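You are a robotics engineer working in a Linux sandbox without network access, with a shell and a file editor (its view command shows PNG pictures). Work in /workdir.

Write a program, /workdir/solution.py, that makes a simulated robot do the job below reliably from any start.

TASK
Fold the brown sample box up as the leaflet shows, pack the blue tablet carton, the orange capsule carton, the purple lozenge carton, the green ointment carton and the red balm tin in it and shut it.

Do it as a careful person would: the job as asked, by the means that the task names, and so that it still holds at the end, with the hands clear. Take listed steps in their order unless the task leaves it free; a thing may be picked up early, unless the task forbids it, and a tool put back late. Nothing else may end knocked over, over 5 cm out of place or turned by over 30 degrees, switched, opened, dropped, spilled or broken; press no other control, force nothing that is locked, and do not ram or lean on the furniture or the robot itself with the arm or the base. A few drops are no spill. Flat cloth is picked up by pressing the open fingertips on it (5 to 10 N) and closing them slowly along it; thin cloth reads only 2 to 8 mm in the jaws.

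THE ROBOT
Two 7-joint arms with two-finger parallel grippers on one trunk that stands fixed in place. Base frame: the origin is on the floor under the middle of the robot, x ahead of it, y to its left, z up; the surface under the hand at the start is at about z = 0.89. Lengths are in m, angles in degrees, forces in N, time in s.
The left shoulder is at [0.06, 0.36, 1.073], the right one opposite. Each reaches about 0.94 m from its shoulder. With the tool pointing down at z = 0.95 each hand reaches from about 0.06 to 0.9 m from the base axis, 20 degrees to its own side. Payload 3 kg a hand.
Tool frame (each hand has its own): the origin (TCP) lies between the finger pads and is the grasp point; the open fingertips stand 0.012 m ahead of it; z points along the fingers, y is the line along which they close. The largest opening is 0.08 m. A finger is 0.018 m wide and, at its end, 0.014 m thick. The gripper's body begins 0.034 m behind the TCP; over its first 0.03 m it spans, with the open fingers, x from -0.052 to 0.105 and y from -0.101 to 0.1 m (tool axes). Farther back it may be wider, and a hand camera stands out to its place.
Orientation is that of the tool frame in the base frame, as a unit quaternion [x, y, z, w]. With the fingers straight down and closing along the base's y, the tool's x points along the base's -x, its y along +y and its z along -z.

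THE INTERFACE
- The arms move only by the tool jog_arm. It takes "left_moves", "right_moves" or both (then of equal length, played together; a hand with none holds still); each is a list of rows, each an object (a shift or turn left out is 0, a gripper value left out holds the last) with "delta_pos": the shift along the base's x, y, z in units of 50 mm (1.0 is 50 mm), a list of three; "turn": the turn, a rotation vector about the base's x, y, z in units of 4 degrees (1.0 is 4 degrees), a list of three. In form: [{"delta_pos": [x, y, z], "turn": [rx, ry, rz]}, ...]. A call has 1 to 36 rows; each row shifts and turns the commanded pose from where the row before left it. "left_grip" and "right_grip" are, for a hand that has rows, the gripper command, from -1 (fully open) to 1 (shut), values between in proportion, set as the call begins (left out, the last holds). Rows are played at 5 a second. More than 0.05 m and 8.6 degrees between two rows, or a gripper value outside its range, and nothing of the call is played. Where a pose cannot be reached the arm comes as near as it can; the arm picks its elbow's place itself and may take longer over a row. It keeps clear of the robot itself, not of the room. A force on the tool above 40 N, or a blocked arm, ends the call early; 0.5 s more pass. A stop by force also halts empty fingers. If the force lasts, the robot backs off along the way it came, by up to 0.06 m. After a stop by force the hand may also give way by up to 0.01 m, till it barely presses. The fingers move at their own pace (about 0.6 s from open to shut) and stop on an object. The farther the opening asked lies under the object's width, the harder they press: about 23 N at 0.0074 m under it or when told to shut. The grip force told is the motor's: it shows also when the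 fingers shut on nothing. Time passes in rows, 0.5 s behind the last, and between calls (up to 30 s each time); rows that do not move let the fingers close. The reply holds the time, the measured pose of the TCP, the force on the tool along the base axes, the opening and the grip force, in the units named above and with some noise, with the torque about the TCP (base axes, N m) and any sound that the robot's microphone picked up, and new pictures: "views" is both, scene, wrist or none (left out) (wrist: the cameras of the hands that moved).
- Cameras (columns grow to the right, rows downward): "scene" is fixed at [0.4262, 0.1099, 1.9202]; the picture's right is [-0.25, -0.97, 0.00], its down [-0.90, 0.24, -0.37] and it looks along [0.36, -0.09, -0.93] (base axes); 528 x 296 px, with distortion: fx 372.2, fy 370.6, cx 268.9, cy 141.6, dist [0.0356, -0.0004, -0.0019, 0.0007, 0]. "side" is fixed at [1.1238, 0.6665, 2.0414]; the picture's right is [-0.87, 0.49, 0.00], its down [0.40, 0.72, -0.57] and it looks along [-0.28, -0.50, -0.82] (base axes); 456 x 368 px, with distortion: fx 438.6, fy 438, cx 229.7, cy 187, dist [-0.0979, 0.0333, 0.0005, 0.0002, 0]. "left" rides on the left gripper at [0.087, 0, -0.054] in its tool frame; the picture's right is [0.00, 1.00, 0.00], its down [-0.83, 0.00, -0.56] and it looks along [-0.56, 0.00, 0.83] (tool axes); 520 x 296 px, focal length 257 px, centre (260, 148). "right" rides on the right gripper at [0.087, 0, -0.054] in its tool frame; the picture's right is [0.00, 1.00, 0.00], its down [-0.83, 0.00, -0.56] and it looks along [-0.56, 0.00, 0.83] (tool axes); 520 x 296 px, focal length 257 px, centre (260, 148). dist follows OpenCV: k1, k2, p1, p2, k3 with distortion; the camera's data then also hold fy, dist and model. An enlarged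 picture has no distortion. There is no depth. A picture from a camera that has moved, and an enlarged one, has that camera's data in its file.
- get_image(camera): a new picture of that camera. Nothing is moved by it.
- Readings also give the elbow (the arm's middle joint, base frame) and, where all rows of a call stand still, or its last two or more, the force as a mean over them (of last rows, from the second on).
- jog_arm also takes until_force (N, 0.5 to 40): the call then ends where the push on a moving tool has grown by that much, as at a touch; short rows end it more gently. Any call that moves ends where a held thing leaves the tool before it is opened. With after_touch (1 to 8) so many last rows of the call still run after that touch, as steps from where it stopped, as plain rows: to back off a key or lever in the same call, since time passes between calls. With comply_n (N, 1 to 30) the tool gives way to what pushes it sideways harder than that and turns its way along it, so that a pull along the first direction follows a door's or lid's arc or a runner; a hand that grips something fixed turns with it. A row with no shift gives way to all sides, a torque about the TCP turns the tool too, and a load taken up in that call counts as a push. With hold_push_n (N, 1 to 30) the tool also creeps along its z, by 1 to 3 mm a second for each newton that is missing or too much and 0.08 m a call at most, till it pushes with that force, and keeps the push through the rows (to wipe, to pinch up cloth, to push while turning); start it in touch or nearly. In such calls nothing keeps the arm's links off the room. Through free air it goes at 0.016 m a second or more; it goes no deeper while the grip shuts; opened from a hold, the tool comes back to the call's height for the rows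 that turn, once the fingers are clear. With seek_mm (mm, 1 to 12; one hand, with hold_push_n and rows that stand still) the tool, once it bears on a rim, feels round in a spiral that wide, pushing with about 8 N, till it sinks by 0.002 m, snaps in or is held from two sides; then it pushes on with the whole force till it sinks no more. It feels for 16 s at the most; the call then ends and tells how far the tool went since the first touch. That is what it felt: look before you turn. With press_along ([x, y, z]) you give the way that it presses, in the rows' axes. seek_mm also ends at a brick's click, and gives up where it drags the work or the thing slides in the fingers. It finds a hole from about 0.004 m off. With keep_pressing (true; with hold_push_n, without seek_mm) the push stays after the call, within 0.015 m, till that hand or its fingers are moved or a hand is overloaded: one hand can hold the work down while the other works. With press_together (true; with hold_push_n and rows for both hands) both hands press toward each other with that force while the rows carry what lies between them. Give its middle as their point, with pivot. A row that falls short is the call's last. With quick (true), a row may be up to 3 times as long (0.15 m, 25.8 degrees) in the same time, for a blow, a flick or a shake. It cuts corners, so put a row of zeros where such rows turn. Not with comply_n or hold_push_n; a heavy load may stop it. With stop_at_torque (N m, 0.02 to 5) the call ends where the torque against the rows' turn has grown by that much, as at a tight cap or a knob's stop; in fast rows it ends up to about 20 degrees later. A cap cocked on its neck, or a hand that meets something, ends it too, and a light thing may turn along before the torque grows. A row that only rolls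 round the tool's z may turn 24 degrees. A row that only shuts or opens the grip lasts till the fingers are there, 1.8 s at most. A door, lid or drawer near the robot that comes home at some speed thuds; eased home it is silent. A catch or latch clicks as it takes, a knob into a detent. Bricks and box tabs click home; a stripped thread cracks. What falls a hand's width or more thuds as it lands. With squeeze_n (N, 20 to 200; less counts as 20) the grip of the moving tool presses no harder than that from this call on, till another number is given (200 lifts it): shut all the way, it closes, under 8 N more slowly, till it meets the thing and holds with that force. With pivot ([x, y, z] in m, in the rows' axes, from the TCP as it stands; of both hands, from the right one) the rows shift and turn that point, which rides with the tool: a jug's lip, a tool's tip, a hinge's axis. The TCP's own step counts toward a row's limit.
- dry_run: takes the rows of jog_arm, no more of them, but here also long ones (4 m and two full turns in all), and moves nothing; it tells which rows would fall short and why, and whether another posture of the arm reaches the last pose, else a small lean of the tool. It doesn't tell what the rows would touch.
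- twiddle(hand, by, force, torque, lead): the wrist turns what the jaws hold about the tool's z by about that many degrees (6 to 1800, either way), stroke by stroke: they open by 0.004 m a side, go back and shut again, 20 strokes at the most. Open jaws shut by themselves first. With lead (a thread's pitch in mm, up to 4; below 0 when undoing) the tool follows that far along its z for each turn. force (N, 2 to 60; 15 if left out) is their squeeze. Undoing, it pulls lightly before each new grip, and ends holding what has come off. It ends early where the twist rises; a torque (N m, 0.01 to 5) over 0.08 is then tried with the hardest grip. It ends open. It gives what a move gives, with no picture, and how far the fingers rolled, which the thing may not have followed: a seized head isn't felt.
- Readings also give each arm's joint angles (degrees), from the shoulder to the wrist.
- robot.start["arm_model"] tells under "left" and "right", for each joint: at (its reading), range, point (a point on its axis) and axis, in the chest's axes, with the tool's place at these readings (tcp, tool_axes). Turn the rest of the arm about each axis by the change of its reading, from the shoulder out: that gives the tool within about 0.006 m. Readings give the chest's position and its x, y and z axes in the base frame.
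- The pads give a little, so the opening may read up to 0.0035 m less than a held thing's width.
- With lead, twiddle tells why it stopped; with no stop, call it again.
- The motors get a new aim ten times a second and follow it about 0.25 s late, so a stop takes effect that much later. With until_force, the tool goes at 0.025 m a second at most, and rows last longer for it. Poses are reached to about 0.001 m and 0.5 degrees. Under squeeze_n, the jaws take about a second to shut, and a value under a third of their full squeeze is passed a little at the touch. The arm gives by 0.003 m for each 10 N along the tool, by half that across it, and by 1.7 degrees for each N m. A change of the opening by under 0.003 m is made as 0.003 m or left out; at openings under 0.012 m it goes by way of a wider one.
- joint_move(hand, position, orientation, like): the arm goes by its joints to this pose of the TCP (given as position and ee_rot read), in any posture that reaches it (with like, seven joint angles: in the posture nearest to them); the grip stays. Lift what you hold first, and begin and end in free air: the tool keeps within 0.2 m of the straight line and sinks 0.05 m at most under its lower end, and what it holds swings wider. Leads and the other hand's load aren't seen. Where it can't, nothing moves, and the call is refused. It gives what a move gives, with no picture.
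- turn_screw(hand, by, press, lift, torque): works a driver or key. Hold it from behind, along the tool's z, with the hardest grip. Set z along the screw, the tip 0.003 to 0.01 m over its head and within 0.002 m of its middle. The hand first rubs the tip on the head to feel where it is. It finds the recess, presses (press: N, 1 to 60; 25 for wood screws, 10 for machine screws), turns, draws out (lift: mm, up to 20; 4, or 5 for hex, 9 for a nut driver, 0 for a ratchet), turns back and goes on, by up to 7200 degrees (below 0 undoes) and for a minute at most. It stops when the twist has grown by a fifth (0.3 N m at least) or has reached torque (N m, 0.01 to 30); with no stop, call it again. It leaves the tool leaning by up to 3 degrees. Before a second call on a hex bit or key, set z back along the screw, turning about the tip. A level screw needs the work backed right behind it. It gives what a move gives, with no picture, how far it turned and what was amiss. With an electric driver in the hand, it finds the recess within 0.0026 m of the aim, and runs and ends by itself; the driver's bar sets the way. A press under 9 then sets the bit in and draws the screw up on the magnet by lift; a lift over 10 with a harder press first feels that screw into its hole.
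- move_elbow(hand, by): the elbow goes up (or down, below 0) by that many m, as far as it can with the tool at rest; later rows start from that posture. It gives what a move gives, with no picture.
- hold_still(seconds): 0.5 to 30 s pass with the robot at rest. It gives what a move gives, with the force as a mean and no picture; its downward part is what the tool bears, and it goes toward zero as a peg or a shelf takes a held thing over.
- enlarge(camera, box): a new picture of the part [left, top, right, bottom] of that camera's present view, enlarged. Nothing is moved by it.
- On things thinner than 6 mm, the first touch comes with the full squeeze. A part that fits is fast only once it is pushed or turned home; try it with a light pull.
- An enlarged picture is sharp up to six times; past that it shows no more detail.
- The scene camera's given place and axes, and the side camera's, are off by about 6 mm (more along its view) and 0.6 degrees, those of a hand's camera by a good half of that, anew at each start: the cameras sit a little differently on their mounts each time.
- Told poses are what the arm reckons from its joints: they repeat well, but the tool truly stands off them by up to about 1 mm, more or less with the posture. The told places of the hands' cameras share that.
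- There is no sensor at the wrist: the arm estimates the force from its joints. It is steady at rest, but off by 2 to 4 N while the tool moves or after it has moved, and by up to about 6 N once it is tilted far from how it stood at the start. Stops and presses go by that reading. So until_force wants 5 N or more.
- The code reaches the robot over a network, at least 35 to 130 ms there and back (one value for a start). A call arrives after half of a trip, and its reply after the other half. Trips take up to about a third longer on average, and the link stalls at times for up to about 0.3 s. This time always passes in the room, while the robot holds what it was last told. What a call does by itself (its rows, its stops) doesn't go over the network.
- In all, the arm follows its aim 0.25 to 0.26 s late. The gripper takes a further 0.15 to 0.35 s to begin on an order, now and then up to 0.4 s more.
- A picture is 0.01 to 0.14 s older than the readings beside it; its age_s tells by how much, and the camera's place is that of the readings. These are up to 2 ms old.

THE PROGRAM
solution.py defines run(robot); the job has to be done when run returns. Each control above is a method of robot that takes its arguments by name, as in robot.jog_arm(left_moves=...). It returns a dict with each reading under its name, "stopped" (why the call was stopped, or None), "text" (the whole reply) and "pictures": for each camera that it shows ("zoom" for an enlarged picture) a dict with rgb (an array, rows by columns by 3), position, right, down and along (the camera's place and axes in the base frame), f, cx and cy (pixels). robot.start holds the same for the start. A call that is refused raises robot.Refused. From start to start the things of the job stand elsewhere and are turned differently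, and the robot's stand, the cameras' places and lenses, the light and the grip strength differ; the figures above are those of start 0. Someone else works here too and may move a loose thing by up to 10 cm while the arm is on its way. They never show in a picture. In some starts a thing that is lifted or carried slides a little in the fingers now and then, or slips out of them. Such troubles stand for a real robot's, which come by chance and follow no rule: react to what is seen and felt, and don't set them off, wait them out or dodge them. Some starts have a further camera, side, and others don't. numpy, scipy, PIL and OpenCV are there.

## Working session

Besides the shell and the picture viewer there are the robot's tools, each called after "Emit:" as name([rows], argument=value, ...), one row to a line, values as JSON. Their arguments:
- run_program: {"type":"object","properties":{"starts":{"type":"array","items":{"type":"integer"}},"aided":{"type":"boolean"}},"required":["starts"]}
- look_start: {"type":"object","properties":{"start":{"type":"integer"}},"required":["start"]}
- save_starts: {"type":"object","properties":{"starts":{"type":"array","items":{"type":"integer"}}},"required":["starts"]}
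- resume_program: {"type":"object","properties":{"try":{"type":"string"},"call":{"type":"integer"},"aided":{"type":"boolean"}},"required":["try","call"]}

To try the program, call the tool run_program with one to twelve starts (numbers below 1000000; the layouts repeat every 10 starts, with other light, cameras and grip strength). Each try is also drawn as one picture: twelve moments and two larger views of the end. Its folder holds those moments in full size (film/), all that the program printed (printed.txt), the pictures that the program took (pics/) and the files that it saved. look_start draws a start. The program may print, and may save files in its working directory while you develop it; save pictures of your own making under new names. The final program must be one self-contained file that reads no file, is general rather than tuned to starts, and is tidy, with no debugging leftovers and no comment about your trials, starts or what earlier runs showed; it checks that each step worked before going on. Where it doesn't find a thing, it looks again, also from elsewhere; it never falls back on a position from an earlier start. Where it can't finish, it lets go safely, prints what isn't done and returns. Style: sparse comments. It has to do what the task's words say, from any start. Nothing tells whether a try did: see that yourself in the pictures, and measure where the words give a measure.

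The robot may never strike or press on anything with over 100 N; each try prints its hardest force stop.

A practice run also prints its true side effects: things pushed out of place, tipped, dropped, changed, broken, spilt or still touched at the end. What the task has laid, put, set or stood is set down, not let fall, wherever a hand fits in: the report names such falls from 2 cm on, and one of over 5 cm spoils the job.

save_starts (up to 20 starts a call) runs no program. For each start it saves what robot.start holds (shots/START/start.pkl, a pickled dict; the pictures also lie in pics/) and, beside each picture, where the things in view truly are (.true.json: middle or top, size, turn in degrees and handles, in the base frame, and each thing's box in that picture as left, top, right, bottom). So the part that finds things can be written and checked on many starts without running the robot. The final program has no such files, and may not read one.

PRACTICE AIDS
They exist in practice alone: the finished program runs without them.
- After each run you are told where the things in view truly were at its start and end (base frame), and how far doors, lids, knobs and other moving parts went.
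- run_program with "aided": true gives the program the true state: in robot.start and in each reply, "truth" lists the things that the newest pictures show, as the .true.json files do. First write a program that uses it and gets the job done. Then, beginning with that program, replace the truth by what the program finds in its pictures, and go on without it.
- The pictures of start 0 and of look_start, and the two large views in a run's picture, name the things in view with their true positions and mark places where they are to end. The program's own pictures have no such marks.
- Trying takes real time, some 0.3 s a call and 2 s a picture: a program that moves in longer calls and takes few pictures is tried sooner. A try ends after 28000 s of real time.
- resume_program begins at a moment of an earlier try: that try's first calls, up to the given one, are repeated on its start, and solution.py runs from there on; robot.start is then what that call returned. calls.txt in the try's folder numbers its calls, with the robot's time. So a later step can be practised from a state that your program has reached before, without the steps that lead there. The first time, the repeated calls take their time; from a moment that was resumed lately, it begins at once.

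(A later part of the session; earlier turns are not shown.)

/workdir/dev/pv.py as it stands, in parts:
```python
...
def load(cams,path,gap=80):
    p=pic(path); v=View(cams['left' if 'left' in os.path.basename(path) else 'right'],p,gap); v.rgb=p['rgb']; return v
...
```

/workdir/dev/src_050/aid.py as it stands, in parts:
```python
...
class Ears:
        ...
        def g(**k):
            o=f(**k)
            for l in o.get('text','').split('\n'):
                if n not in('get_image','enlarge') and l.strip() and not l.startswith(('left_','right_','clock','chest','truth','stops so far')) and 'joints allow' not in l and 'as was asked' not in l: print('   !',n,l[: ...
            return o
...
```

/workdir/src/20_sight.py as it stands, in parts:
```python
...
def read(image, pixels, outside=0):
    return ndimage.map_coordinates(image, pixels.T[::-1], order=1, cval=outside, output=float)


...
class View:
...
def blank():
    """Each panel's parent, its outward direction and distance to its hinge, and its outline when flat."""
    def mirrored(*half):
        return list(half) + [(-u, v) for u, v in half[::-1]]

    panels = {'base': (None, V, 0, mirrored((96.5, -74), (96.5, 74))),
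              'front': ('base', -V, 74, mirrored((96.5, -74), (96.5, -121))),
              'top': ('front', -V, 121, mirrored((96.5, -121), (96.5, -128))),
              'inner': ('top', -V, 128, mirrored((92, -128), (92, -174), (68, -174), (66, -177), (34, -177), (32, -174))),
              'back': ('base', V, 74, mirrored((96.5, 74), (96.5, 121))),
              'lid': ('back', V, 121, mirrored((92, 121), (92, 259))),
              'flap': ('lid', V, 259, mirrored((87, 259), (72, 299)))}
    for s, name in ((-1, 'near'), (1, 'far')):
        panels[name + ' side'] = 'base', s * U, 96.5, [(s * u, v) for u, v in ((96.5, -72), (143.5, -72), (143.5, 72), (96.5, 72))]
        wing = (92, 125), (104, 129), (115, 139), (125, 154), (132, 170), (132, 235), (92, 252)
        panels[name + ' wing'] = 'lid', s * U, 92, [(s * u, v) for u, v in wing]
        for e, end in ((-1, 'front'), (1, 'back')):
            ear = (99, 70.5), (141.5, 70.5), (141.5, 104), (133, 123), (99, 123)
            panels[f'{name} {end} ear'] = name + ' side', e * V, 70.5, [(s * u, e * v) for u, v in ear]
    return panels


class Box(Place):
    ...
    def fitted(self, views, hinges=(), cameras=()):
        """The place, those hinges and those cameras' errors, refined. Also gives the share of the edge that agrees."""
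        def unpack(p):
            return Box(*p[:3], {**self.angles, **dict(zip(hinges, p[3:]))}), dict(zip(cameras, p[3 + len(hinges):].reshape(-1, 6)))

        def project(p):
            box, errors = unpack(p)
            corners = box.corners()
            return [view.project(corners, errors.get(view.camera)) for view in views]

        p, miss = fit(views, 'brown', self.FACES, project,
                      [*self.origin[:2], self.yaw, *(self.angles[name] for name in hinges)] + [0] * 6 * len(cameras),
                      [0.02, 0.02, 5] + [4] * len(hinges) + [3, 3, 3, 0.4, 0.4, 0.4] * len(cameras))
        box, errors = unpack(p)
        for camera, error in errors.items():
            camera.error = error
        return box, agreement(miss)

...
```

```bash
cd /workdir && cat src/50_fold.py
```

```text
WORK = Place(0.62, 0.04, 0)
AT = -45
PACKING = Place(0.625, -0.08, 0)


def leaning(hand, lean, camera=1):
    """Fingers tilted toward the box from the hand's own side, closing along u, camera on top (1) or below (-1)."""
    return aim(-SIDE[hand] * sin(lean) * V - cos(lean) * W, -SIDE[hand] * camera * V)


def lid_axes(angle):
    """The lid's hinge, its direction and its outward normal when it has been pushed up by that angle."""
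    back = min(angle * 0.92, 90)
    hinge = HALF_V * V + 1.5 * W + WALL * (cos(back) * V + sin(back) * W)
    return hinge, cos(angle) * V + sin(angle) * W, sin(angle) * V - cos(angle) * W


class Job:
    def __init__(self, robot):
        self.rig = Rig(robot)
        self.box = None

    def pressing(self, hand, pose, depth):
        """The pose pushed into the table; the arm gives outward under load, which is offset here."""
        p, R = pose
        outward = unit([p[0] - 0.06, p[1] - 0.36 * SIDE[hand], 0])
        return p - (W * depth + outward * 0.15 * max(depth, 0)) / 1000, R

    def holder(self, hand, spot, depth):
        u, v, R = spot
        return self.pressing(hand, self.box.tip(np.array([u, v, 2 + 9 * abs(R[2, 0])]), R), depth)

    def let_go(self, hand):
        self.rig.move(hand, [self.rig.shifted(hand, 12 * W)], step=8)
        self.rig.move(hand, [self.rig.shifted(hand, 25 * W - 60 * self.rig.goal[hand][1][:, 2])])

    def park(self, *hands, clear=130):
        self.rig.travel({h: (np.array([0.55, 0.04 + 0.36 * SIDE[h], 1.12]), leaning(h, 30)) for h in hands}, clear=clear)

    def hold(self, helper, spot, hand, pose, gap):
        """Bring both hands to their places and pin the card down with the helper's fingertips."""
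        self.rig.travel({hand: pose, helper: self.holder(helper, spot, -40)}, {hand: gap, helper: 0})
        self.press(helper, lambda depth: self.holder(helper, spot, depth), 25)

    def press(self, hand, pose_at, force):
        """Press with about that force. Gives the depth that it took."""
        rig = self.rig
        rig.move(hand, [pose_at(-6)], step=20)
        free = rig.force(hand)[2]
        rig.move(hand, [pose_at(9)], step=5)
        depth = np.clip(9 * force / max(rig.force(hand)[2] - free, 1), 9, 16)
        rig.move(hand, [pose_at(depth)], step=5)
        return depth

    def fold_panel(self, hand, hinge, out, cam, length, over, spot):
        """Lift a flat panel by its edge, fold it over to the angle `over` and let the crease set."""
        rig, box, helper = self.rig, self.box, other(hand)
        hinge = np.array([*hinge, 0.0])
        heel_at = length + 4 - 80

        def rolled(roll):
            return aim(sin(roll) * out - cos(roll) * W, cam)

        def across(roll):
            return cos(roll) * out + sin(roll) * W

        def heel(roll, gap, depth):
            mid = hinge + out * heel_at + W * (3 + max(0, 12 * sin(roll))) + across(roll) * gap / 2
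            return self.pressing(hand, box.tip(mid, rolled(roll + 0.5 * (depth > 5))), depth)

        def toe(s, w, roll=-3):
            return box.tip(hinge + out * s + W * w - across(roll) * 40, rolled(roll))

        def face(angle, r):
            return np.array([r * cos(angle) + 1.5 * sin(angle), 1.5 + r * sin(angle) - 1.5 * cos(angle)])

        def span(angle):
            roll = 0
            for _ in range(12):
                d = face(angle, length) - [heel_at, 3 + max(0, 12 * sin(roll))]
                roll = np.degrees(np.arctan2(d[1], d[0])) - 0.25
            return roll, np.linalg.norm(d)

        # One finger presses inside the crease, the other grips the cut edge, and the hand rolls.
        self.hold(helper, spot, hand, heel(-1.8, 80, -30), 80)
        press = self.press(hand, lambda depth: heel(-1.8, 80, depth), 21)
        rig.move(hand, [heel(-1.8, 74, press)], 62, squeeze_n=20)
        gap = rig.grip(hand, 62, 20) + 1
        LOG(self, 'sq', hand)
        found = hinge + out * ((box.local(rig.pose(hand)[0]) - hinge) @ out + gap / 2 - length)
        print('found', found - hinge)
        hinge, heel_at = hinge + out * (heel_at + 37 + gap / 2 - length), length - gap
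        roll, gap = span(25)
        rig.move(hand, [heel(*span(a), press) for a in range(5, 26, 5)], gap - 7)
        LOG(self, 's1', hand, [hand])
        rig.move(hand, [heel(roll, gap, 4), heel(roll, gap, -4)], step=6)
        rig.move(hand, [heel(roll, 76, -4)] * 2, 80)
        # The edge now stands clear of the table, and the pad carries it on round.
        hinge = found
        rig.sync(hand)
        for start, below, stop in ((7, 4.2, 37), (15, 10, 82)):
            rig.move(hand, [toe(length + 7, 14), toe(length + 6, face(start, length)[1] - below)], step=12)
            LOG(self, 'open', hand)
            rig.move(hand, [toe(*face(a, length) - [3, below]) for a in np.arange(start, stop + 1, 5)], step=5)
            LOG(self, 's2', hand, [hand])
        rig.move(hand, [toe(*face(a, length - 12)) for a in np.linspace(90, over, 10)], step=5)
        rig.wait(10)
        LOG(self, 'over', hand)
        rig.move(hand, [toe(*face(a, length - 12)) for a in np.linspace(over, 80, 6)]
                 + [toe(length / 2, length - 10), toe(length / 2, length + 25)], step=15)
        LOG(self, 'off', hand)

    def fold_sides(self):
        rig = self.rig
        self.fold_panel('right', (-HALF_U, 30), -U, -V, WALL, 148, (25, 108, leaning('left', 25, -1)))
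        self.let_go('left')
        self.locate()
        held = np.array([-HALF_U, -10, WALL - 22])
        rig.travel({'right': self.box.tip(held, aim(-W, -V))}, {'right': 40}, clear=80)
        rig.grip('right', 0)
        LOG(self, 'pinch', 'right')
        rig.move('right', [WORK.tip(held, aim(-W, -V))], step=10, swing=2)
        rig.grip('right', 30)
        rig.move('right', [rig.shifted('right', 60 * W)], step=20)
        self.park('right')
        self.locate()
        self.fold_panel('left', (HALF_U, -30), U, V, WALL, 148, (-25, -108, leaning('right', 25, -1)))

    def fold_ears(self, hand, over):
        """The right hand turns the front ears in, the left hand the back ones."""
        rig, helper, end = self.rig, other(hand), SIDE[hand]

        def swung(side, angle, w=22):
            along = cos(angle) * end * V - sin(angle) * side * U
            return self.box.tip(np.array([side * HALF_U, end * 70.5, w]) + 41 * along, aim(-W, along))

        self.hold(helper, (0, -end * 163 + 11, leaning(helper, 45)), hand, swung(-1, 0, 80), 44)
        for side in (-1, 1):
            rig.travel({hand: swung(side, 0)}, {hand: 44}, clear=80)
            rig.grip(hand, 0)
            LOG(self, 'ear pinch', hand)
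            rig.move(hand, [swung(side, a) for a in np.linspace(0, over, 20)[1:]])
            rig.wait(10)
            LOG(self, 'ear over', hand)
            print(rig.state[hand + '_joint angles'])
            rig.move(hand, [swung(side, a) for a in np.linspace(over, 85, 9)[1:]])
            rig.grip(hand, 20)
            rig.move(hand, [rig.shifted(hand, 55 * W)], step=20)
            LOG(self, 'ear off', hand)
        self.let_go(helper)

    def roll_front_wall(self):
        """Tip the box to get a finger under the front wall, roll that over the ears and pinch it home."""
        rig, box = self.rig, self.box
        held = aim(-sin(20) * V - cos(20) * W, V)

        def holding(pitch, depth=0):
            R = turn(U, -pitch)
            p = R @ np.array([-HALF_U, 20 - HALF_V, 27]) + HALF_V * V
            return self.pressing('left', box.tip(p, R @ held), depth)

        def outside(u, wall, top, inner, r):
            p, angle = np.array([u, -HALF_V, 1.5]), 0
            for bend, length in ((wall, WALL), (top, 7), (inner, r)):
                angle += bend
                p = p + length * (sin(angle) * W - cos(angle) * V)
            return p, -sin(angle) * V - cos(angle) * W

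        def pushing(angle, lean=50, off=0):
            past = max(angle - 90, 0)
            p, back = outside(-77, angle - past, 0.75 * past, 0.25 * past, 33)
            R = leaning('right', lean)
            return box.tip(p + back * (1.5 + off + 9 * abs(back @ R[:, 0])), R)

        def astride(inner_pad, gap):
            return box.tip(np.asarray(inner_pad) - gap / 2 * V, aim(-W, -U))

        def nudging(wall, top, inner, off=0):
            p, back = outside(48, wall, top, inner, 38)
            return astride(p + back * (1.5 + off) - 14 * V, 46)

        rig.travel({'left': holding(0), 'right': box.tip(np.array([-77, -200, 9]), leaning('right', 50))},
                   {'left': 36, 'right': 0}, clear=80)
        rig.grip('left', 0)
        LOG(self, 'pinch', 'left')
        rig.move('left', [holding(a) for a in (3, 6, 9)])
        LOG(self, 'pitched', 'right')
        rig.move('right', [box.tip(np.array([-77, -164, 9]), leaning('right', 50))], step=10)
        rig.go({'left': [holding(a) for a in (6, 3, 0)], 'right': [pushing(a) for a in (13, 17, 22)]})
        rig.move('left', [holding(0, 8)], step=4)
        LOG(self, 'down', 'right')
        rig.move('right', [pushing(a) for a in range(25, 201, 5)])
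        LOG(self, 'over', 'right', ['right', 'left'])
        rig.wait(6)
        rig.move('right', [pushing(a) for a in np.linspace(200, 80, 9)[1:]] + [pushing(80, 50, 35)])
        LOG(self, 'off', 'right', ['right', 'left'])

        rig.travel({'right': nudging(45, 45, 8, 12)}, {'right': 46}, clear=120)
        LOG(self, 'near', 'right', ['right', 'left'])
        rig.move('right', [nudging(a, 50, 8) for a in range(45, 91, 5)], step=6)
        LOG(self, 'up', 'right', ['right', 'left'])
        rig.move('right', [nudging(90, 65, 10), astride([48, -41, 52], 46)], step=4)
        self.lock_tabs()
        rig.move('left', [holding(0)], step=4)
        rig.go({h: [rig.goal[h]] for h in HANDS}, {h: 30 for h in HANDS})
        rig.go({h: [rig.shifted(h, 70 * W)] for h in HANDS}, step=20)

    def lock_tabs(self):
        """Swing the inner wall down between the fingers, then push it into the slots with a light grip."""
        rig = self.rig

        def astride(gap, w):
            return self.box.tip(np.array([48, gap / 2 - 77 + 1.5 * (gap < 12), w]), aim(-W, -U))

        rig.move('right', [astride(41, 32)], 41, step=4, squeeze_n=200)
        rig.clicks = 0
        for gap, w in ((40, 24), (36, 16), (33, 10.5), (29, 7), (23, 7)):
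            rig.move('right', [astride(gap, w)] * 2, gap)
        for push in (14, 16, 18):
            rig.move('right', [astride(16, 7)] * 2, 16, squeeze_n=200)
            rig.move('right', [astride(10, 7)] * 2, 0)
            LOG(self, 'shut', 'right', ['right'])
            rig.grip('right', 0, 20)
            rig.move('right', [astride(10, 7 - push)] * 2, step=2)
            LOG(self, 'pushed', 'right', ['right'])
            rig.move('right', [astride(10, 6)], step=5)
            if rig.clicks >= 2:
                return
        raise Trouble('the tabs did not click into their slots')

    def seat_tabs(self):
        def above(depth):
            return self.pressing('right', self.box.tip(np.array([0, -64, 50]), aim(-W, -V)), depth)

        self.rig.travel({'right': above(-20)}, {'right': 70}, clear=80)
        self.rig.move('right', [above(-4), above(16)], step=4)
        self.rig.wait(1)
        LOG(self, 'seat', 'right', ['right'])
        self.rig.move('right', [above(-5), above(-40)], step=10)

    def carry_by_front_wall(self, place):
        rig = self.rig
        held = np.array([0, -70.5, 25]), aim(-W, -U)
        rig.travel({'right': self.box.tip(*held)}, {'right': 36}, clear=80)
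        rig.grip('right', 0)
        LOG(self, 'pinch', 'right')
        rig.move('right', [place.tip(*held)], step=12, swing=2)
        rig.grip('right', 30)
        rig.move('right', [rig.shifted('right', 60 * W)], step=20)

    def crease_flap(self):
        self.fold_panel('left', (45, 259), V, U, 40, 100, (-60, 225, aim(U - W, U)))
        self.let_go('right')

    def crease_wing(self, side):
        self.fold_panel('left', (side * 92, 223), side * U, V, 40, 157, (-side * 25, 140, leaning('right', 25, -1)))
        self.let_go('right')

    def behind_lid(self, angle, s):
        """The left fingertips against the outside of the lid, s from its hinge, with the lid at that angle."""
        hinge, along, out = lid_axes(angle)
        R = leaning('left', 50)
        if angle < 40:
            return self.box.tip(AT * U + hinge + 138 * along + 1.5 * out - 9 * R[:, 0] + (138 - s) * R[:, 2], R)
        return self.box.tip(AT * U + hinge + s * along + out * (1.5 + 9 * abs(out @ R[:, 0])), R)

    def raise_lid(self):
        """Tip the box to get a finger under the lid, and push the back wall up against the sides."""
        rig, box = self.rig, self.box

        def holding(pitch, depth=0):
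            R = turn(U, pitch)
            return self.pressing('right', box.tip(R @ np.array([AT, 5, 25]) - 75.5 * V, R @ aim(-W, -U)), depth)

        def low(v):
            return box.tip(np.array([AT, v, 10]), leaning('left', 50))

        rig.travel({'right': holding(0), 'left': low(305)}, {'right': 36, 'left': 0}, clear=80)
        rig.grip('right', 0)
        rig.move('right', [holding(a) for a in (2, 4, 6)])
        LOG(self, 'pitched', 'left', ['left', 'scene'])
        rig.move('left', [low(254)], step=10)
        LOG(self, 'under', 'left', ['left', 'scene'])
        rig.go({'right': [holding(a) for a in (4, 2, 0)], 'left': [self.behind_lid(a, 132) for a in (9, 11, 13)]})
        rig.move('right', [holding(0, 6)], step=3)
        LOG(self, 'down', 'left', ['left', 'scene'])
        rig.move('left', [self.behind_lid(a, np.interp(a, (13, 45), (132, 115))) for a in range(16, 101, 3)])
        LOG(self, 'up', 'left', ['left', 'right', 'scene'])
        rig.wait(7)
        rig.move('left', [self.behind_lid(a, 115) for a in range(96, 39, -4)])
        rig.move('left', [rig.shifted('left', 70 * V)])
        self.park('left')
        rig.move('right', [holding(0)], step=3)
        rig.move('right', [WORK.tip(np.array([AT, -70.5, 25]), aim(-W, -U))], step=10, swing=2)
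        rig.grip('right', 30)
        rig.move('right', [rig.shifted('right', 60 * W)], step=20)

    def shut_lid(self):
        """The left hand cups the lid and backs the box while the right one tucks the flap in."""
        rig, box = self.rig, self.box
        R = leaning('right', 62)

        def ahead(v, w):
            """The right fingertips in front of the box, with their upper edge at v, w."""
            return box.tip(np.array([0, v, w]) - 9 * R[:, 0], R)

        def pinning(depth):
            return self.pressing('right', ahead(-70.5 + 18 * cos(62), 50 + 18 * sin(62)), depth)

        def cupping(angle, off=0, back=0):
            tilt = np.interp(angle, (60, 155, 165, 180), (52, 27, 27, 17))
            forward = sin(tilt) * W - cos(tilt) * V
            hinge, along, out = lid_axes(angle)
            p = hinge + np.interp(angle, (70, 145), (115, 70)) * along
            p = p + out * (1.5 + off + 7 * abs(out @ forward)) - 43 * forward
            heel = (p - 36 * forward) @ V - HALF_V - 1.5
            if angle > 145:
                p = p - along * heel / (along @ V) * np.interp(angle, (145, 155), (0, 1))
            return box.tip(p + back * V, aim(-sin(tilt) * V - cos(tilt) * W, -U))

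        def tucking(lid, flap, give):
            hinge, along, _ = lid_axes(lid)
            _, down, out = lid_axes(lid + flap)
            p = hinge + (138 - give) * along + 1.5 * out
            p = p + 40 * down + 11 * R[:, 0] if lid + flap < 242 else p + 29 * down
            return ahead(*p[1:])

        def where(tag):
            LOG(self, tag, 'right', ['left', 'right', 'scene'])
            print(self.box.local(things(rig.robot.get_image(camera='right'))['brown sample box']['centre']))

        rig.travel({'right': pinning(-25), 'left': cupping(52, back=45)}, {'right': 50, 'left': 72}, clear=130)
        self.press('right', pinning, 15)
        rig.move('left', [cupping(a) for a in range(51, 151, 3)], step=12)
        rig.wait(5)
        where('150')
        rig.move('right', [pinning(-6)], step=4)
        rig.move('right', [ahead(-110, 78), tucking(156, 53, -20)], step=12)
        rig.move('left', [cupping(a) for a in range(152, 159, 2)])
        where('158')
        for flap, give in ((53, 0), (55, 4), (65, 5), (75, 5), (85, 5), (95, 5), (105, 5), (110, 5)):
            rig.move('right', [tucking(156.5, flap, give)], step=3)
            where('flap %d' % flap)
        rig.go({'left': [cupping(a) for a in (160, 162, 164)], 'right': [tucking(157.5, 110, 5), tucking(158.5, 109, 5), tucking(159.5, 108, 5)]})
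        where('down')
        for a in (167, 170, 173):
            rig.move('left', [cupping(a)], step=2)
            where('push %d' % a)
        for k in range(3):
            rig.move('right', [rig.shifted('right', -5 * V)], step=2)
            where('back')
        rig.move('right', [ahead(-130, 80)], step=8)
        rig.move('left', [cupping(a) for a in (177, 180)], step=3)
        where('shut')
        rig.wait(10)
        rig.grip('left', 80)
        self.let_go('left')
        where('free')
```

```bash
cd /workdir && cat src/60_pack.py src/aid.py dev/r3.py dev/r2.py dev/b.sh dev/pv.py
```

```text
class Sample:
    def __init__(self, name, size, hand, grasp, route):
        self.name, self.size, self.hand, self.grasp = name, np.array(size, float), hand, grasp
        self.route = [np.array([*spot, 3.0]) for spot in route]
        self.place, self.level = None, 0.0


def samples():
    """Each is held `grasp` from its middle, lowered at the first spot, set down at the second, pushed to the third."""
    return [Sample('blue tablet carton', (72, 42, 19), 'right', 0, [(-36, 22), (-42, 29), (-62, 29)]),
            Sample('orange capsule carton', (72, 42, 19), 'right', 0, [(36, 22), (42, 29), (62, 29)]),
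            Sample('purple lozenge carton', (66, 38, 18), 'left', 22, [(6, 1), (20, 1), (20, 32)]),
            Sample('green ointment carton', (95, 27, 20), 'left', 30, [(-20, 8), (-22, 8)]),
            Sample('red balm tin', (47, 47, 19), 'right', 0, [(38, -36), (38, -31)])]


STAGES = [Place(0.74, 0.52, 0), Place(0.74, 0.43, 0)]


class Packing(Job):
    def grasp_pose(self, item, place, level, lean):
        z = sin(lean) * U - cos(lean) * W
        return place.tip(np.array([-item.grasp, 0, level + item.bite + 8 * sin(lean)]), aim(z, U))

    def least_lean(self, item):
        for lean in (0, 15, 20, 25, 30, 35, 40, 45):
            if self.rig.stretch(item.hand, self.grasp_pose(item, item.place, item.level, lean)) < 0.712:
                break
        return lean

    def take(self, item, clear=110):
        rig, hand = self.rig, item.hand
        self.find(item)
        item.bite = 10 if item.level > 2 else 6
        lean = self.least_lean(item)
        p, R = self.grasp_pose(item, item.place, item.level, lean)
        rig.travel({hand: (p - 0.07 * R[:, 2], R)}, {hand: item.size[1] + 16}, clear=clear)
        self.find(item)
        p, R = self.grasp_pose(item, item.place, item.level, lean)
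        rig.move(hand, [(p - 0.07 * R[:, 2], R), (p - 0.025 * R[:, 2], R)], step=20)
        hit = rig.move(hand, [(p, R)], step=5, until_force=8)
        LOG(self, 'at %s lean %d hit %d' % (item.name, lean, hit), hand)
        width = rig.grip(hand, 0, 25)
        rig.move(hand, [rig.shifted(hand, 25 * W - 15 * sin(lean) * item.place.axes[:, 0])], step=10, holding=True)
        LOG(self, 'lift', hand, [hand])
        return lean

    def set_down(self, item, pose):
        rig, hand = self.rig, item.hand
        rig.move(hand, [(pose[0] - 0.004 * W, pose[1])], step=2, until_force=5, holding=True)
        LOG(self, 'down', hand)
        rig.grip(hand, item.size[1] + 5)
        rig.move(hand, [rig.shifted(hand, 28 * W)], step=10)

    def bring_near(self, item, stage):
        rig, hand = self.rig, item.hand
        lean = self.take(item)
        rig.go({hand: rig.route(hand, self.grasp_pose(item, stage, 4, lean), 45)}, step=20, holding=True)
        self.set_down(item, self.grasp_pose(item, stage, 0, lean))

    def pack(self, item):
        rig, hand, box = self.rig, item.hand, self.box
        self.take(item, 230 if hand == 'left' else 110)

        def at(spot, height, yaw=90 * SIDE[hand]):
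            return self.grasp_pose(item, Place(*box.point(spot)[:2], box.yaw + yaw), 3 + height, 0)

        if hand == 'left':
            for spot in ((170, 300), (170, 70), (153, -5)):
                rig.go({hand: rig.route(hand, at((spot[0] + item.grasp, spot[1], 0), 56, 0), 71 + item.bite)}, step=25, holding=True)
        rig.go({hand: rig.route(hand, at(item.route[0], 56), 71 + item.bite)}, step=25, holding=True)
        LOG(self, 'over', hand, [hand])
        hit = rig.move(hand, [at(item.route[0], 4), at(item.route[1], 4)], step=5, until_force=7, holding=True)
        LOG(self, 'low hit %d' % hit, hand)
        if hit: raise Trouble('hit')
        self.set_down(item, at(item.route[1], 0))
        if len(item.route) > 2:
            start, end = item.route[1:]
            way = unit(end - start)
            reach = (item.size[1] / 2 + 12) * abs(way[0]) + (item.size[0] / 2 + 9) * abs(way[1])
            R = aim(-W, SIDE[hand] * V)
            behind = start - (reach + 7) * way
            rig.move(hand, [box.tip(behind + 35 * W, R)] * 3, 0)
            hit = rig.move(hand, [box.tip(behind + 6 * W, R), box.tip(end - reach * way + 6 * W, R),
                                  box.tip(end - (reach + 5) * way + 6 * W, R)], step=4, until_force=7)
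            LOG(self, 'pushed hit %d' % hit, hand)
        rig.move(hand, [rig.shifted(hand, 90 * W)], step=20)
        self.find(item)


# ---------------------------------------------------------------- dev only
from PIL import Image
np.set_printoptions(suppress=True, precision=4, linewidth=200)
SHORT={'left side':'Ns','right side':'Fs','left front ear':'NFe','right front ear':'FFe','left back ear':'NBe','right back ear':'FBe','front wall':'front','wall top':'top','inner wall':'inner','back wall':'back','lid':'lid','lid flap':'flap','left lid wing':'Nw','right lid wing':'Fw'}
def things(r): return {t['name'].replace('brown sample box ',''):t for t in r.get('truth') or []}
def angles(T): return ' '.join('%s=%.1f'%(SHORT[k],T[k]['now']) for k in SHORT if k in T and abs(T[k]['now'])>1.0)
VERBOSE=[1]
def LOG(job,tag,hand=None,cams=None):
    rig=job.rig; T={}
    if VERBOSE[0] or cams:
        for c in (cams or [hand])[:1+2*VERBOSE[0]]: T.update(things(rig.robot.get_image(camera=c)))
    s='  %s t=%.0f'%(tag,rig.state['clock'])
    for h in ([hand,other(hand)] if hand else HANDS):
        p,R=rig.pose(h); q=job.box.local(p+0.012*R[:,2]); g=job.box.local(rig.goal[h][0]+0.012*rig.goal[h][1][:,2])
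        s+=' | %s %s e%s F%s o%.1f g%.0f'%(h[0].upper(),q.round().astype(int),(q-g).round().astype(int),(rig.force(h)@job.box.axes).round().astype(int),rig.opening(h),rig.state[h+'_grip_force'])
    print(s,'|',angles(T),' '.join(l for l in rig.state.get('text','').split('\n') if 'sound' in l.lower() or 'click' in l.lower())[:100])
PIV={'front wall':(0,-74),'back wall':(0,74),'left side':(-96.5,0),'right side':(96.5,0),'lid':(0,121),'wall top':(0,-121),'lid flap':(0,259),'left lid wing':(-92,190),'right lid wing':(92,190)}
def true_locate(job,cams=('scene','side','left','right')):
    T={}
    for c in cams:
        if c=='side' and 'side' not in job.rig.robot.start['pictures'] and not HAS_SIDE[0]: continue
        try: T.update(things(job.rig.robot.get_image(camera=c)))
        except job.rig.robot.Refused: HAS_SIDE[0]=0
    b=T['brown sample box']; A=[(0,0)];Q=[b['centre'][:2]]
    flat=lambda *ks: all(k in T and abs(T[k]['now'])<4 for k in ks)
    for k,ok in (('front wall',1),('back wall',1),('left side',1),('right side',1),('lid',flat('back wall')),('wall top',flat('front wall')),('lid flap',flat('back wall','lid')),('left lid wing',flat('back wall','lid')),('right lid wing',flat('back wall','lid'))):
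        if k in T and ok: A.append(PIV[k]);Q.append(T[k]['pivot'][:2])
    A=np.array(A)/1000;Q=np.array(Q);a=A-A.mean(0);q=Q-Q.mean(0)
    yaw=np.degrees(np.arctan2((a[:,0]*q[:,1]-a[:,1]*q[:,0]).sum(),(a*q).sum())) if len(A)>2 else b['yaw']
    yaw=np.clip(yaw,b['yaw']-.5,b['yaw']+.5)
    job.box=Place(*(Q.mean(0)-turn(W,yaw)[:2,:2]@A.mean(0)),yaw); job.T=T
    print('BOX',job.box.origin[:2],'%.1f'%yaw,'tilt',b['tilt'],angles(T))
HAS_SIDE=[1]
Job.locate=true_locate
CAM={}
def SHOT(job,name,cam='scene',P=(0,30,20),half=0.2):
    robot=job.rig.robot
    c=robot.get_image(camera=cam)['pictures'][cam]
    if cam in HANDS: Image.fromarray(c['rgb']).save(name+'.png'); return
    d=job.box.point(P)-c['position']; z=d@c['along']; x=c['cx']+c['f']*(d@c['right'])/z; y=c['cy']+c['f']*(d@c['down'])/z
    H,Wd=c['rgb'].shape[:2]; hw=min(c['f']*half/z,Wd/2); hh=hw*H/Wd
    x=np.clip(x,hw,Wd-hw); y=np.clip(y,hh,H-hh)
    Image.fromarray(robot.enlarge(camera=cam,box=[int(x-hw),int(y-hh),int(x+hw),int(y+hh)])['pictures']['zoom']['rgb']).save(name+'.png')

class Ears:
    def __init__(s,r):
        s._r=r; s.start=dict(r.start); s.Refused=r.Refused; s.start.setdefault('arm_model',{h:{'point':[[0.06,0.36*SIDE[h],0]]} for h in HANDS})
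    def __getattr__(s,n):
        f=getattr(s._r,n)
        def g(**k):
            o=f(**k)
            for l in o.get('text','').split('\n'):
                if n not in('get_image','enlarge') and l.strip() and not l.startswith(('left_','right_','clock','chest','truth','stops so far')) and 'joints allow' not in l and 'as was asked' not in l: print('   !',n,l[:200])
            return o
        return g
_init=Job.__init__
Job.__init__=lambda s,r:_init(s,Ears(r))

def true_find(job,item):
    T={}
    for c in (item.hand,'scene','side',other(item.hand)):
        if item.name not in T and (c!='side' or HAS_SIDE[0]): T.update(things(job.rig.robot.get_image(camera=c)))
    t=T[item.name]; want=0 if item.hand=='left' else -90
    yaw=want if 'tin' in item.name else (t['yaw']-want+90)%180-90+want
    item.place=Place(*t['centre'][:2],yaw); item.level=(t['foot_top_z'][0]-TABLE)*1000
    print('ITEM',item.name,t['centre'],t['yaw'],t['tilt'],job.box.local(t['centre']).round(1))
Job.find=true_find
def run(robot):
    VERBOSE[0]=0
    j=Packing(robot); rig=j.rig; j.locate()
    S=samples()
    def look(**want):
        rig.travel({h:(j.box.point(np.array([0,62+SIDE[h]*260,230])),leaning(h,58)) for h in HANDS},{h:80 for h in HANDS},clear=200)
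        j.locate()
        import pickle; pickle.dump(j.T,open('truth_%04d.pkl'%rig.state['clock'],'wb'))
        A={SHORT[k]:t['now'] for k,t in j.T.items() if k in SHORT}
        for k,lo in want.items():
            if A.get(k,lo)<lo: raise Trouble('%s %.0f'%(k,A[k]))
    try:
        for it,st in zip(S[2:4],STAGES): j.bring_near(it,st)
        look()
        j.fold_sides(); j.let_go('right'); look(Ns=70,Fs=70)
        j.fold_ears('left',144); look(NBe=70,FBe=70)
        j.fold_ears('right',144); look(NFe=70,FFe=70)
        j.roll_front_wall(); look(front=80,top=70,inner=70)
        j.seat_tabs(); look(top=85)
        j.carry_by_front_wall(PACKING); look()
        j.crease_flap(); look(flap=35)
        j.crease_wing(-1); look(Nw=80)
        j.crease_wing(1); look(Fw=80)
        j.raise_lid(); j.park('right'); j.locate()
        for it in S:
            j.park(other(it.hand),clear=230); j.pack(it); j.locate()
        j.park(*HANDS,clear=230); j.locate()
        j.shut_lid(); j.park(*HANDS); j.locate()
    except Trouble as e: print('TROUBLE',e)
    print('\n'.join(['.'*100]*1))
def run(robot):
    VERBOSE[0]=0
    j=Packing(robot); rig=j.rig
    S=samples()
    def J(tag): print(tag,'t=%.1f'%rig.state['clock'],[(rig.state[h+'_joint angles'],rig.state[h+'_elbow']) for h in HANDS])
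    def look(clear=200,**want):
        rig.travel({h:(j.box.point(np.array([0,62+SIDE[h]*260,230])),leaning(h,58)) for h in HANDS},{h:80 for h in HANDS},clear=clear)
        j.locate()
        import pickle; pickle.dump(j.T,open('truth_%04d.pkl'%rig.state['clock'],'wb'))
        A={SHORT[k]:t['now'] for k,t in j.T.items() if k in SHORT}
        for k,lo in want.items():
            if A.get(k,lo)<lo: raise Trouble('%s %.0f'%(k,A[k]))
    try:
        j.locate(); J('before')
        for h in HANDS: rig.straighten(h); J('elbow')
        j.raise_lid(); J('raised'); look(230,back=30); J('look')
        for h in HANDS: rig.straighten(h); J('elbow')
        for it in S:
            b=j.box
            j.pack(it); J('packed'); look(230 if it.hand=='left' else 130)
            if np.linalg.norm(j.box.origin-b.origin)>0.01 or np.linalg.norm((j.box.local(it.place.origin)-it.route[-1])[:2])>8: raise Trouble('moved')
        look(230)
        for h in HANDS: rig.straighten(h); J('elbow')
        j.shut_lid(); J('shut'); look()
    except Trouble as e: print('TROUBLE',e)
#!/bin/bash
# dev build: src/[0-9]*.py + aid + run file
cd /workdir; cat src/[0-9]*.py src/aid.py dev/$1 > solution.py; python3 -c "import ast;ast.parse(open('solution.py').read())"
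import sys,glob,json,pickle,time,os
os.chdir('/workdir')
exec(''.join(open(f).read() for f in sorted(glob.glob('src/[1-4]*.py'))))
np.set_printoptions(suppress=True,precision=2,linewidth=200)
def pic(path):
    c=json.load(open(path[:-4]+'.json')); c['rgb']=cv2.imread(path)[:,:,::-1].copy(); return c
def load(cams,path,gap=80):
    p=pic(path); v=View(cams['left' if 'left' in os.path.basename(path) else 'right'],p,gap); v.rgb=p['rgb']; return v
def overlay(view,corners,faces,colour='brown'):
    im=cv2.resize(view.rgb,None,fx=2,fy=2)[:,:,::-1].copy()
    for m,c in((view.mask(colour),(255,255,0)),(draw(faces,view.project(corners),view.valid.shape),(0,0,255))):
        cv2.drawContours(im,cv2.findContours(m,cv2.RETR_LIST,cv2.CHAIN_APPROX_NONE)[0],-1,c,1)
    return im
def sheet(ims,cols,scale=1,out='view/s.png'):
    ims=list(ims)+[ims[0]*0]*(-len(ims)%cols)
    cv2.imwrite(out,cv2.resize(np.vstack([np.hstack(ims[i:i+cols]) for i in range(0,len(ims),cols)]),None,fx=scale,fy=scale,interpolation=cv2.INTER_AREA))
TRUE=dict(zip(range(10),[(0.694,-0.0354,11.8),(0.668,0.0109,13.3),(0.689,-0.0203,11.5),(0.645,-0.0076,-18.6),(0.7141,-0.0261,10.5),(0.671,-0.0216,11.5),(0.6781,0.0043,17.8),(0.67,-0.0394,-13.3),(0.654,-0.016,1.4),(0.676,0.0048,7.1)]))
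def err(b,t): return np.array([(b.origin[0]-t[0])*1000,(b.origin[1]-t[1])*1000,b.yaw-t[2]])
```

```bash
cd /workdir && python3 - <<'E'
s=open('src/20_sight.py').read()
a=s.index("    panels = {'base'"); b=s.index("    return panels")
s=s[:a]+'''    panels = {'base': (None, V, 0, mirrored((96.5, -74), (96.5, 74))),
              'front': ('base', -V, 74, mirrored((96.5, -74), (96.5, -121))),
              'top': ('front', -V, 121, mirrored((94.3, -121), (94.3, -128))),
              'inner': ('top', -V, 128, mirrored((92, -128), (92, -172), (69, -172), (67, -175), (36, -175), (34, -172))),
              'back': ('base', V, 74, mirrored((96.5, 74), (96.5, 121))),
              'lid': ('back', V, 121, mirrored((92.9, 121), (92.9, 259))),
              'flap': ('lid', V, 259, mirrored((87.4, 259), (75.4, 298)))}
    side = (96.5, -70.5), (143, -70.5), (143, 70.5), (96.5, 70.5)
    wing = (92, 125), (104, 132), (115, 142.7), (125, 158.8), (130.8, 170.6), (130.8, 237.3), (92, 252.8)
    for s, name in ((-1, 'near'), (1, 'far')):
        panels[name + ' side'] = 'base', s * U, 96.5, [(s * u, v) for u, v in side]
        panels[name + ' wing'] = 'lid', s * U, 92, [(s * u, v) for u, v in wing]
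        for e, end, tip in ((-1, 'front', 129.7), (1, 'back', 125)):
            ear = (99, 70.5), (141.2, 70.5), (141.2, tip - 19.7), (131.4, tip), (99, tip)
            panels[f'{name} {end} ear'] = name + ' side', e * V, 70.5, [(s * u, e * v) for u, v in ear]
'''+s[b:]
s=s.replace("[3, 3, 3, 0.4, 0.4, 0.4]","[3, 3, 5, 0.4, 0.4, 0.4]")
open('src/20_sight.py','w').write(s)
E
ls runs | tail -30; ls runs/041_start33 runs/041_start33/pics | head -120; cat runs/041_start33/printed.txt | head -60
```

```text
035_start4
036_start4
037_start4
038_start10
038_start11
038_start12
038_start13
038_start14
038_start15
038_start16
038_start17
038_start18
038_start19
039_start23
039_start26
040_start26
041_start31
041_start33
041_start36
041_start37
041_start38
042_start33
043_start33
044_start33
045_start33
046_start33
047_start33
048_start33
049_start33
050_start33
runs/041_start33:
calls.txt
film
film.png
pics
printed.txt
solution.py
truth_0051.pkl
truth_0170.pkl
truth_0237.pkl
truth_0305.pkl
truth_0370.pkl

runs/041_start33/pics:
000_left.json
000_left.png
000_right.json
000_right.png
000_scene.json
000_scene.png
000_side.json
000_side.png
001_scene.json
001_scene.png
002_side.json
002_side.png
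003_left.json
003_left.png
004_right.json
004_right.png
005_left.json
005_left.png
008_left.json
008_left.png
014_left.json
014_left.png
020_left.json
020_left.png
023_left.json
023_left.png
029_left.json
029_left.png
038_scene.json
038_scene.png
039_side.json
039_side.png
040_left.json
040_left.png
041_right.json
041_right.png
054_right.json
054_right.png
060_right.json
060_right.png
064_right.json
064_right.png
072_scene.json
072_scene.png
073_side.json
073_side.png
074_left.json
074_left.png
075_right.json
075_right.png
084_scene.json
084_scene.png
085_side.json
085_side.png
086_left.json
086_left.png
087_right.json
087_right.png
100_left.json
100_left.png
106_left.json
106_left.png
109_left.json
109_left.png
119_scene.json
119_scene.png
120_side.json
120_side.png
121_left.json
121_left.png
122_right.json
122_right.png
148_scene.json
148_scene.png
149_side.json
149_side.png
150_left.json
150_left.png
151_right.json
151_right.png
177_scene.json
177_scene.png
178_side.json
178_side.png
179_left.json
179_left.png
180_right.json
180_right.png
189_right.json
189_right.png
192_right.json
192_right.png
194_right.json
194_right.png
197_right.json
197_right.png
199_right.json
199_right.png
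201_right.json
201_right.png
203_right.json
203_right.png
205_right.json
205_right.png
207_right.json
207_right.png
BOX [ 0.6452 -0.0078] -18.7 tilt 0 
ITEM purple lozenge carton [0.925, 0.254, 0.903] -158.0 0 [181.  337.7  13. ]
ITEM purple lozenge carton [0.925, 0.254, 0.903] -158.0 0 [181.  337.7  13. ]
  at purple lozenge carton lean 20 hit 0 t=10 | L [165 323  17] e[ 1 -1  1] F[ 1  0 -1] o54.0 g0 | R [  -7 -350  309] e[0 0 0] F[-2  0  2] o80.0 g0 |  
  lift t=12 | L [161 319  42] e[ 1 -1  0] F[ 1  0 -1] o37.3 g23 | R [  -6 -350  309] e[0 0 0] F[-1  0  2] o80.0 g0 |  
   ! jog_arm stopped in row 5 (left hand): the force on the tool changed by as much as was asked; the commanded pose now lies on the row's line, as far along as the tool got
  down t=19 | L [-99 522  13] e[0 0 0] F[1 1 0] o37.3 g23 | R [  -7 -350  309] e[0 0 0] F[-1 -1  1] o80.0 g0 |  
ITEM green ointment carton [0.957, 0.175, 0.904] -158.0 0 [236.7 273.2  14. ]
ITEM green ointment carton [0.957, 0.175, 0.904] -158.0 0 [236.7 273.2  14. ]
  at green ointment carton lean 40 hit 0 t=28 | L [214 254  20] e[0 1 1] F[ 2  0 -1] o43.3 g0 | R [  -7 -350  309] e[0 0 0] F[-2 -1  2] o80.0 g0 |  
  lift t=31 | L [206 247  44] e[0 0 0] F[ 1 -1 -2] o26.1 g22 | R [  -6 -350  309] e[0 0 0] F[-1 -1  2] o80.0 g0 |  
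   ! jog_arm stopped in row 5 (left hand): the force on the tool changed by as much as was asked; the commanded pose now lies on the row's line, as far along as the tool got
  down t=38 | L [-79 435  15] e[0 0 0] F[1 1 0] o26.1 g22 | R [  -7 -350  309] e[0 0 0] F[-3 -1  2] o80.0 g0 |  
BOX [ 0.645  -0.0078] -18.9 tilt 0 
  sq t=68 | R [-108   34    2] e[-2  1 13] F[-10  -8  25] o69.8 g16 | L [ 25 108   7] e[ 1  0 12] F[-3  0 22] o0.0 g23 |  
found [0.1334 0.     0.    ]
  s1 t=69 | R [-109   34   11] e[-5  1 11] F[-18  -7  25] o61.4 g10 | L [ 25 108   7] e[ 2  0 12] F[-5  1 26] o0.0 g23 | Ns=19.4 
  open t=74 | R [-110   34    4] e[-1  0  0] F[-1 -1  3] o80.0 g0 | L [ 26 108   6] e[ 2  0 12] F[ 0 -1 24] o0.0 g23 |  
  s2 t=76 | R [-95  34  25] e[-3  0 -1] F[-10  -1  -1] o80.0 g0 | L [ 26 108   6] e[ 2  0 12] F[ 0 -1 24] o0.0 g22 | Ns=29.8 FBe=1.5 back=1.4 
  open t=78 | R [-110   33    4] e[ 0 -1  0] F[-1 -1  1] o80.0 g0 | L [ 26 108   6] e[ 2  0 12] F[ 0 -1 24] o0.0 g23 |  
  s2 t=81 | R [-66  34  43] e[-3  0  3] F[-8 -1  8] o80.0 g1 | L [ 26 108   6] e[ 2  0 12] F[ 1 -1 24] o0.0 g23 | Ns=76.7 FBe=1.4 
  over t=95 | R [-29  34  27] e[-1  0  3] F[-4 -1  8] o80.0 g0 | L [ 26 108   6] e[ 2  0 12] F[ 1 -1 24] o0.0 g22 |  
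  off t=98 | R [-80  33  74] e[ 0 -1  0] F[-2 -2 -1] o80.0 g0 | L [ 26 108   6] e[ 3  0 12] F[ 0 -1 24] o0.0 g22 |  
BOX [ 0.6454 -0.0079] -18.3 tilt 0 Ns=82.8 FBe=1.3
  pinch t=104 | R [-97 -10  25] e[0 0 0] F[0 0 2] o2.6 g32 | L [ 24 132  85] e[-1 -1  0] F[ 0 -1  0] o0.0 g23 |  
BOX [0.6196 0.0397] -0.4 tilt 0 Ns=82.9 FBe=1.1
  sq t=131 | L [106 -33   2] e[ 3  0 14] F[ 6 -1 20] o75.7 g18 | R [ -24 -108    7] e[ 2  1 12] F[-4  1 27] o0.0 g25 |  
found [0.7753 0.     0.    ]
  s1 t=133 | L [106 -32  11] e[ 6  1 13] F[14 -2 17] o66.4 g7 | R [ -25 -108    7] e[ 1  1 12] F[-6  1 28] o0.0 g25 | Ns=82.8 Fs=21.7 FBe=1.1 
  open t=138 | L [110 -34   4] e[0 0 1] F[-1 -1 -1] o80.0 g0 | R [ -25 -108    7] e[ 1  1 12] F[-7 -1 29] o0.0 g25 |  
  s2 t=140 | L [ 94 -34  26] e[2 0 0] F[ 5 -3 -1] o80.0 g1 | R [ -25 -108    7] e[ 1  1 12] F[-7 -1 29] o0.0 g25 | Ns=82.8 Fs=35.0 
  open t=141 | L [110 -34   5] e[0 0 0] F[-1 -1  0] o80.0 g0 | R [ -25 -108    7] e[ 2  1 12] F[-7  0 29] o0.0 g25 |  
  s2 t=145 | L [ 66 -34  41] e[2 0 1] F[ 3 -1  0] o80.0 g0 | R [ -25 -108    7] e[ 2  1 12] F[-7 -1 28] o0.0 g26 | Ns=82.8 Fs=78.3 
  over t=158 | L [ 30 -35  27] e[ 2 -1  4] F[ 3 -1  4] o80.0 g0 | R [ -25 -108    7] e[ 2  1 12] F[-6  0 29] o0.0 g24 |  
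  off t=161 | L [ 81 -35  74] e[ 1 -1  0] F[ 0 -1 -1] o80.0 g0 | R [ -25 -108    7] e[ 2  1 12] F[-6 -1 29] o0.0 g25 |  
BOX [0.6168 0.039 ] 0.4 tilt 0 
  ear pinch t=186 | L [-97 112  22] e[0 0 0] F[ 1 -2  0] o2.7 g32 | R [   0 -152    9] e[ 1  0 11] F[-4  0 28] o0.0 g24 |  
  ear over t=201 | L [-72  37  22] e[0 0 0] F[ 1 -1 -1] o2.7 g32 | R [   0 -152    9] e[ 1  1 11] F[-4  0 28] o0.0 g24 |  
[-36.8, 38.1, 71.4, 121.3, -46.0, 54.5, -172.5]
  ear off t=206 | L [-55  75  77] e[0 1 0] F[ 0  0 -1] o19.6 g0 | R [   0 -152    9] e[ 1  1 11] F[-3  0 27] o0.0 g24 |  
  ear pinch t=211 | L [ 96 111  22] e[-1  0  1] F[ 2 -2  0] o2.7 g32 | R [   0 -152    9] e[ 2  1 11] F[-4  0 28] o0.0 g24 |  
  ear over t=226 | L [72 39 23] e[0 1 1] F[-1  3  0] o2.6 g32 | R [   0 -152    9] e[ 2  1 11] F[-3  0 28] o0.0 g24 |  
[10.4, 34.6, 16.5, 92.6, -11.6, 54.5, 85.1]
  ear off t=231 | L [56 74 77] e[0 0 0] F[ 0 -1 -2] o19.8 g0 | R [   0 -152    9] e[ 2  1 11] F[-3  0 28] o0.0 g24 |  
BOX [0.617 0.039] 0.0 tilt 0 
  ear pinch t=252 | R [ -96 -112   23] e[ 0 -1  0] F[-1 -2  1] o2.6 g32 | L [  0 174   9] e[ 2  0 10] F[-4 -3 26] o0.0 g25 |  
  ear over t=267 | R [-73 -39  23] e[ 0 -2  1] F[-1 -4  5] o2.6 g32 | L [  0 175   9] e[ 2  0 10] F[-3 -3 26] o0.0 g25 |  
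[1.9, 24.3, 36.7, 114.3, -19.6, 47.3, -184.6]
  ear off t=273 | R [-57 -74  77] e[-1  0  0] F[-2  0  0] o19.8 g0 | L [  0 175   9] e[ 2  0 10] F[-3 -3 25] o0.0 g25 |  
  ear pinch t=278 | R [  97 -112   22] e[1 0 0] F[0 2 2] o2.6 g32 | L [  0 175   9] e[ 2  0 10] F[-3 -3 26] o0.0 g25 |  
  ear over t=294 | R [ 72 -38  22] e[ 0 -1  0] F[-2 -3  2] o2.7 g32 | L [  1 175   9] e[ 2  0 10] F[-1 -2 25] o0.0 g24 |  
[38.3, 40.8, -11.1, 81.1, 8.2, 58.9, 79.2]
  ear off t=298 | R [ 55 -75  76] e[-1 -1 -1] F[-1 -1  2] o19.6 g0 | L [  1 175   9] e[ 2  0 10] F[-1 -2 25] o0.0 g25 |  
BOX [0.6161 0.039 ] 0.5 tilt 0 NFe=85.4 FFe=85.1
  pinch t=314 | L [-96  19  26] e[0 0 0] F[0 0 0] o2.7 g32 | R [ -77 -199   10] e[0 0 0] F[-3  1  2] o0.0 g26 |  
  pitched t=316 | R [ -77 -199   10] e[0 0 0] F[-3  1  3] o0.0 g25 | L [-97  25  36] e[0 0 1] F[ 0 -2  1] o2.7 g33 |  
  down t=319 | R [ -76 -158   24] e[ 1  0 -1] F[-3  0  1] o0.0 g25 | L [-97  20  25] e[ 1 -1  6] F[-2 -2 13] o2.7 g32 |  
  over t=327 | R [-76 -32  49] e[1 1 1] F[-3  3  8] o0.0 g25 | L [-96  20  25] e[ 1 -1  6] F[-1 -1 12] o2.7 g32 | Ns=89.7 NFe=89.6 FFe=92.9 NBe=84.8 front=89.5 top=94.0 inner=11.5 
  off t=336 | R [ -77 -132   80] e[0 0 0] F[-3  3  3] o0.0 g25 | L [-96  20  25] e[ 1 -1  6] F[-1  1 12] o2.7 g32 | Ns=89.5 NFe=86.8 FFe=85.2 NBe=84.8 front=50.1 top=54.9 inner=1.5 
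  near t=341 | R [  48 -153   81] e[0 0 0] F[-2 -1  1] o46.4 g0 | L [-96  20  25] e[ 1 -1  6] F[-2 -1 14] o2.7 g32 | Ns=89.5 NFe=86.8 FFe=85.2 NBe=84.8 front=50.0 top=54.9 inner=1.5 
```

```bash
cd /workdir && cat > dev/looks.py <<'E'
exec(open('/workdir/dev/pv.py').read())
import re
SH={'left side':'near side','right side':'far side','left front ear':'near front ear','right front ear':'far front ear','left back ear':'near back ear','right back ear':'far back ear','front wall':'front','wall top':'top','inner wall':'inner','back wall':'back','lid':'lid','lid flap':'flap','left lid wing':'near wing','right lid wing':'far wing'}
def pairs(run):
    out=[]
    for f in sorted(glob.glob(run+'/pics/*_left.json')):
        n=int(os.path.basename(f)[:3]); g=run+'/pics/%03d_right.json'%(n+1)
        if not os.path.exists(g): continue
        a,b=json.load(open(f)),json.load(open(g))
        if abs(a['position'][2]-b['position'][2])<0.003 and abs(a['along'][2]-b['along'][2])<0.02 and a['along'][1]<-0.1 and a['position'][2]>1.1: out.append((f[:-5]+'.png',g[:-5]+'.png'))
    return out
if __name__=='__main__':
  for run in sorted(glob.glob('runs/04[1-9]*')+glob.glob('runs/050*')):
    print(run,[os.path.basename(p[0])[:3] for p in pairs(run)],[os.path.basename(f) for f in sorted(glob.glob(run+'/truth*'))])
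E
python3 dev/looks.py; cat runs/041_start33/pics/040_left.json; python3 -c "
import pickle;T=pickle.load(open('/workdir/runs/041_start33/truth_0370.pkl','rb'));print(T['brown sample box']);print(T['front wall'])"
```

```text
runs/041_start31 ['040', '122', '152', '181', '220'] ['truth_0050.pkl', 'truth_0172.pkl', 'truth_0241.pkl', 'truth_0311.pkl', 'truth_0377.pkl']
runs/041_start33 ['040', '121', '150', '179', '218'] ['truth_0051.pkl', 'truth_0170.pkl', 'truth_0237.pkl', 'truth_0305.pkl', 'truth_0370.pkl']
runs/041_start36 ['040', '121', '151', '180', '220', '230'] ['truth_0052.pkl', 'truth_0176.pkl', 'truth_0246.pkl', 'truth_0314.pkl', 'truth_0382.pkl', 'truth_0404.pkl']
runs/041_start37 ['040', '121', '151', '180', '219'] ['truth_0052.pkl', 'truth_0174.pkl', 'truth_0244.pkl', 'truth_0313.pkl', 'truth_0380.pkl']
runs/041_start38 ['040', '121', '151', '179', '218'] ['truth_0053.pkl', 'truth_0175.pkl', 'truth_0244.pkl', 'truth_0312.pkl', 'truth_0377.pkl']
runs/042_start33 [] []
runs/043_start33 ['233', '243'] ['truth_0373.pkl', 'truth_0395.pkl', 'truth_0413.pkl']
runs/044_start33 [] []
runs/045_start33 ['267', '300'] ['truth_0448.pkl', 'truth_0512.pkl']
runs/046_start33 [] []
runs/047_start33 ['357', '387', '411', '436', '539'] ['truth_0545.pkl', 'truth_0602.pkl', 'truth_0658.pkl', 'truth_0699.pkl', 'truth_0738.pkl', 'truth_0775.pkl', 'truth_0823.pkl', 'truth_0853.pkl', 'truth_0894.pkl']
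runs/048_start33 ['394', '420'] ['truth_0702.pkl']
runs/049_start33 ['395', '421'] ['truth_0706.pkl']
runs/050_start33 ['395', '422', '446', '470', '498', '524', '545', '550', '626'] ['truth_0712.pkl', 'truth_0753.pkl', 'truth_0794.pkl', 'truth_0849.pkl', 'truth_0895.pkl', 'truth_0931.pkl', 'truth_0932.pkl', 'truth_1002.pkl']
{"position": [0.7473, 0.298, 1.2228], "right": [-1.0, 0.0033, 0.0026], "down": [0.002, 0.9156, -0.4021], "along": [-0.0036, -0.4021, -0.9156], "f": 257.1, "cx": 260.0, "cy": 148.0, "age_s": 0.077}{'name': 'brown sample box', 'centre': [0.619, 0.022, 0.892], 'size': [0.193, 0.148, 0.003], 'yaw': 0.0, 'tilt': 0, 'foot_top_z': [0.89, 0.893]}
{'name': 'brown sample box front wall', 'centre': [0.618, -0.067, 0.91], 'moves': 'turns', 'axis': [-1.0, 0.01, 0.0], 'pivot': [0.619, -0.052, 0.891], 'now': 50.5, 'shut_open': [90.0, 0.0]}
```

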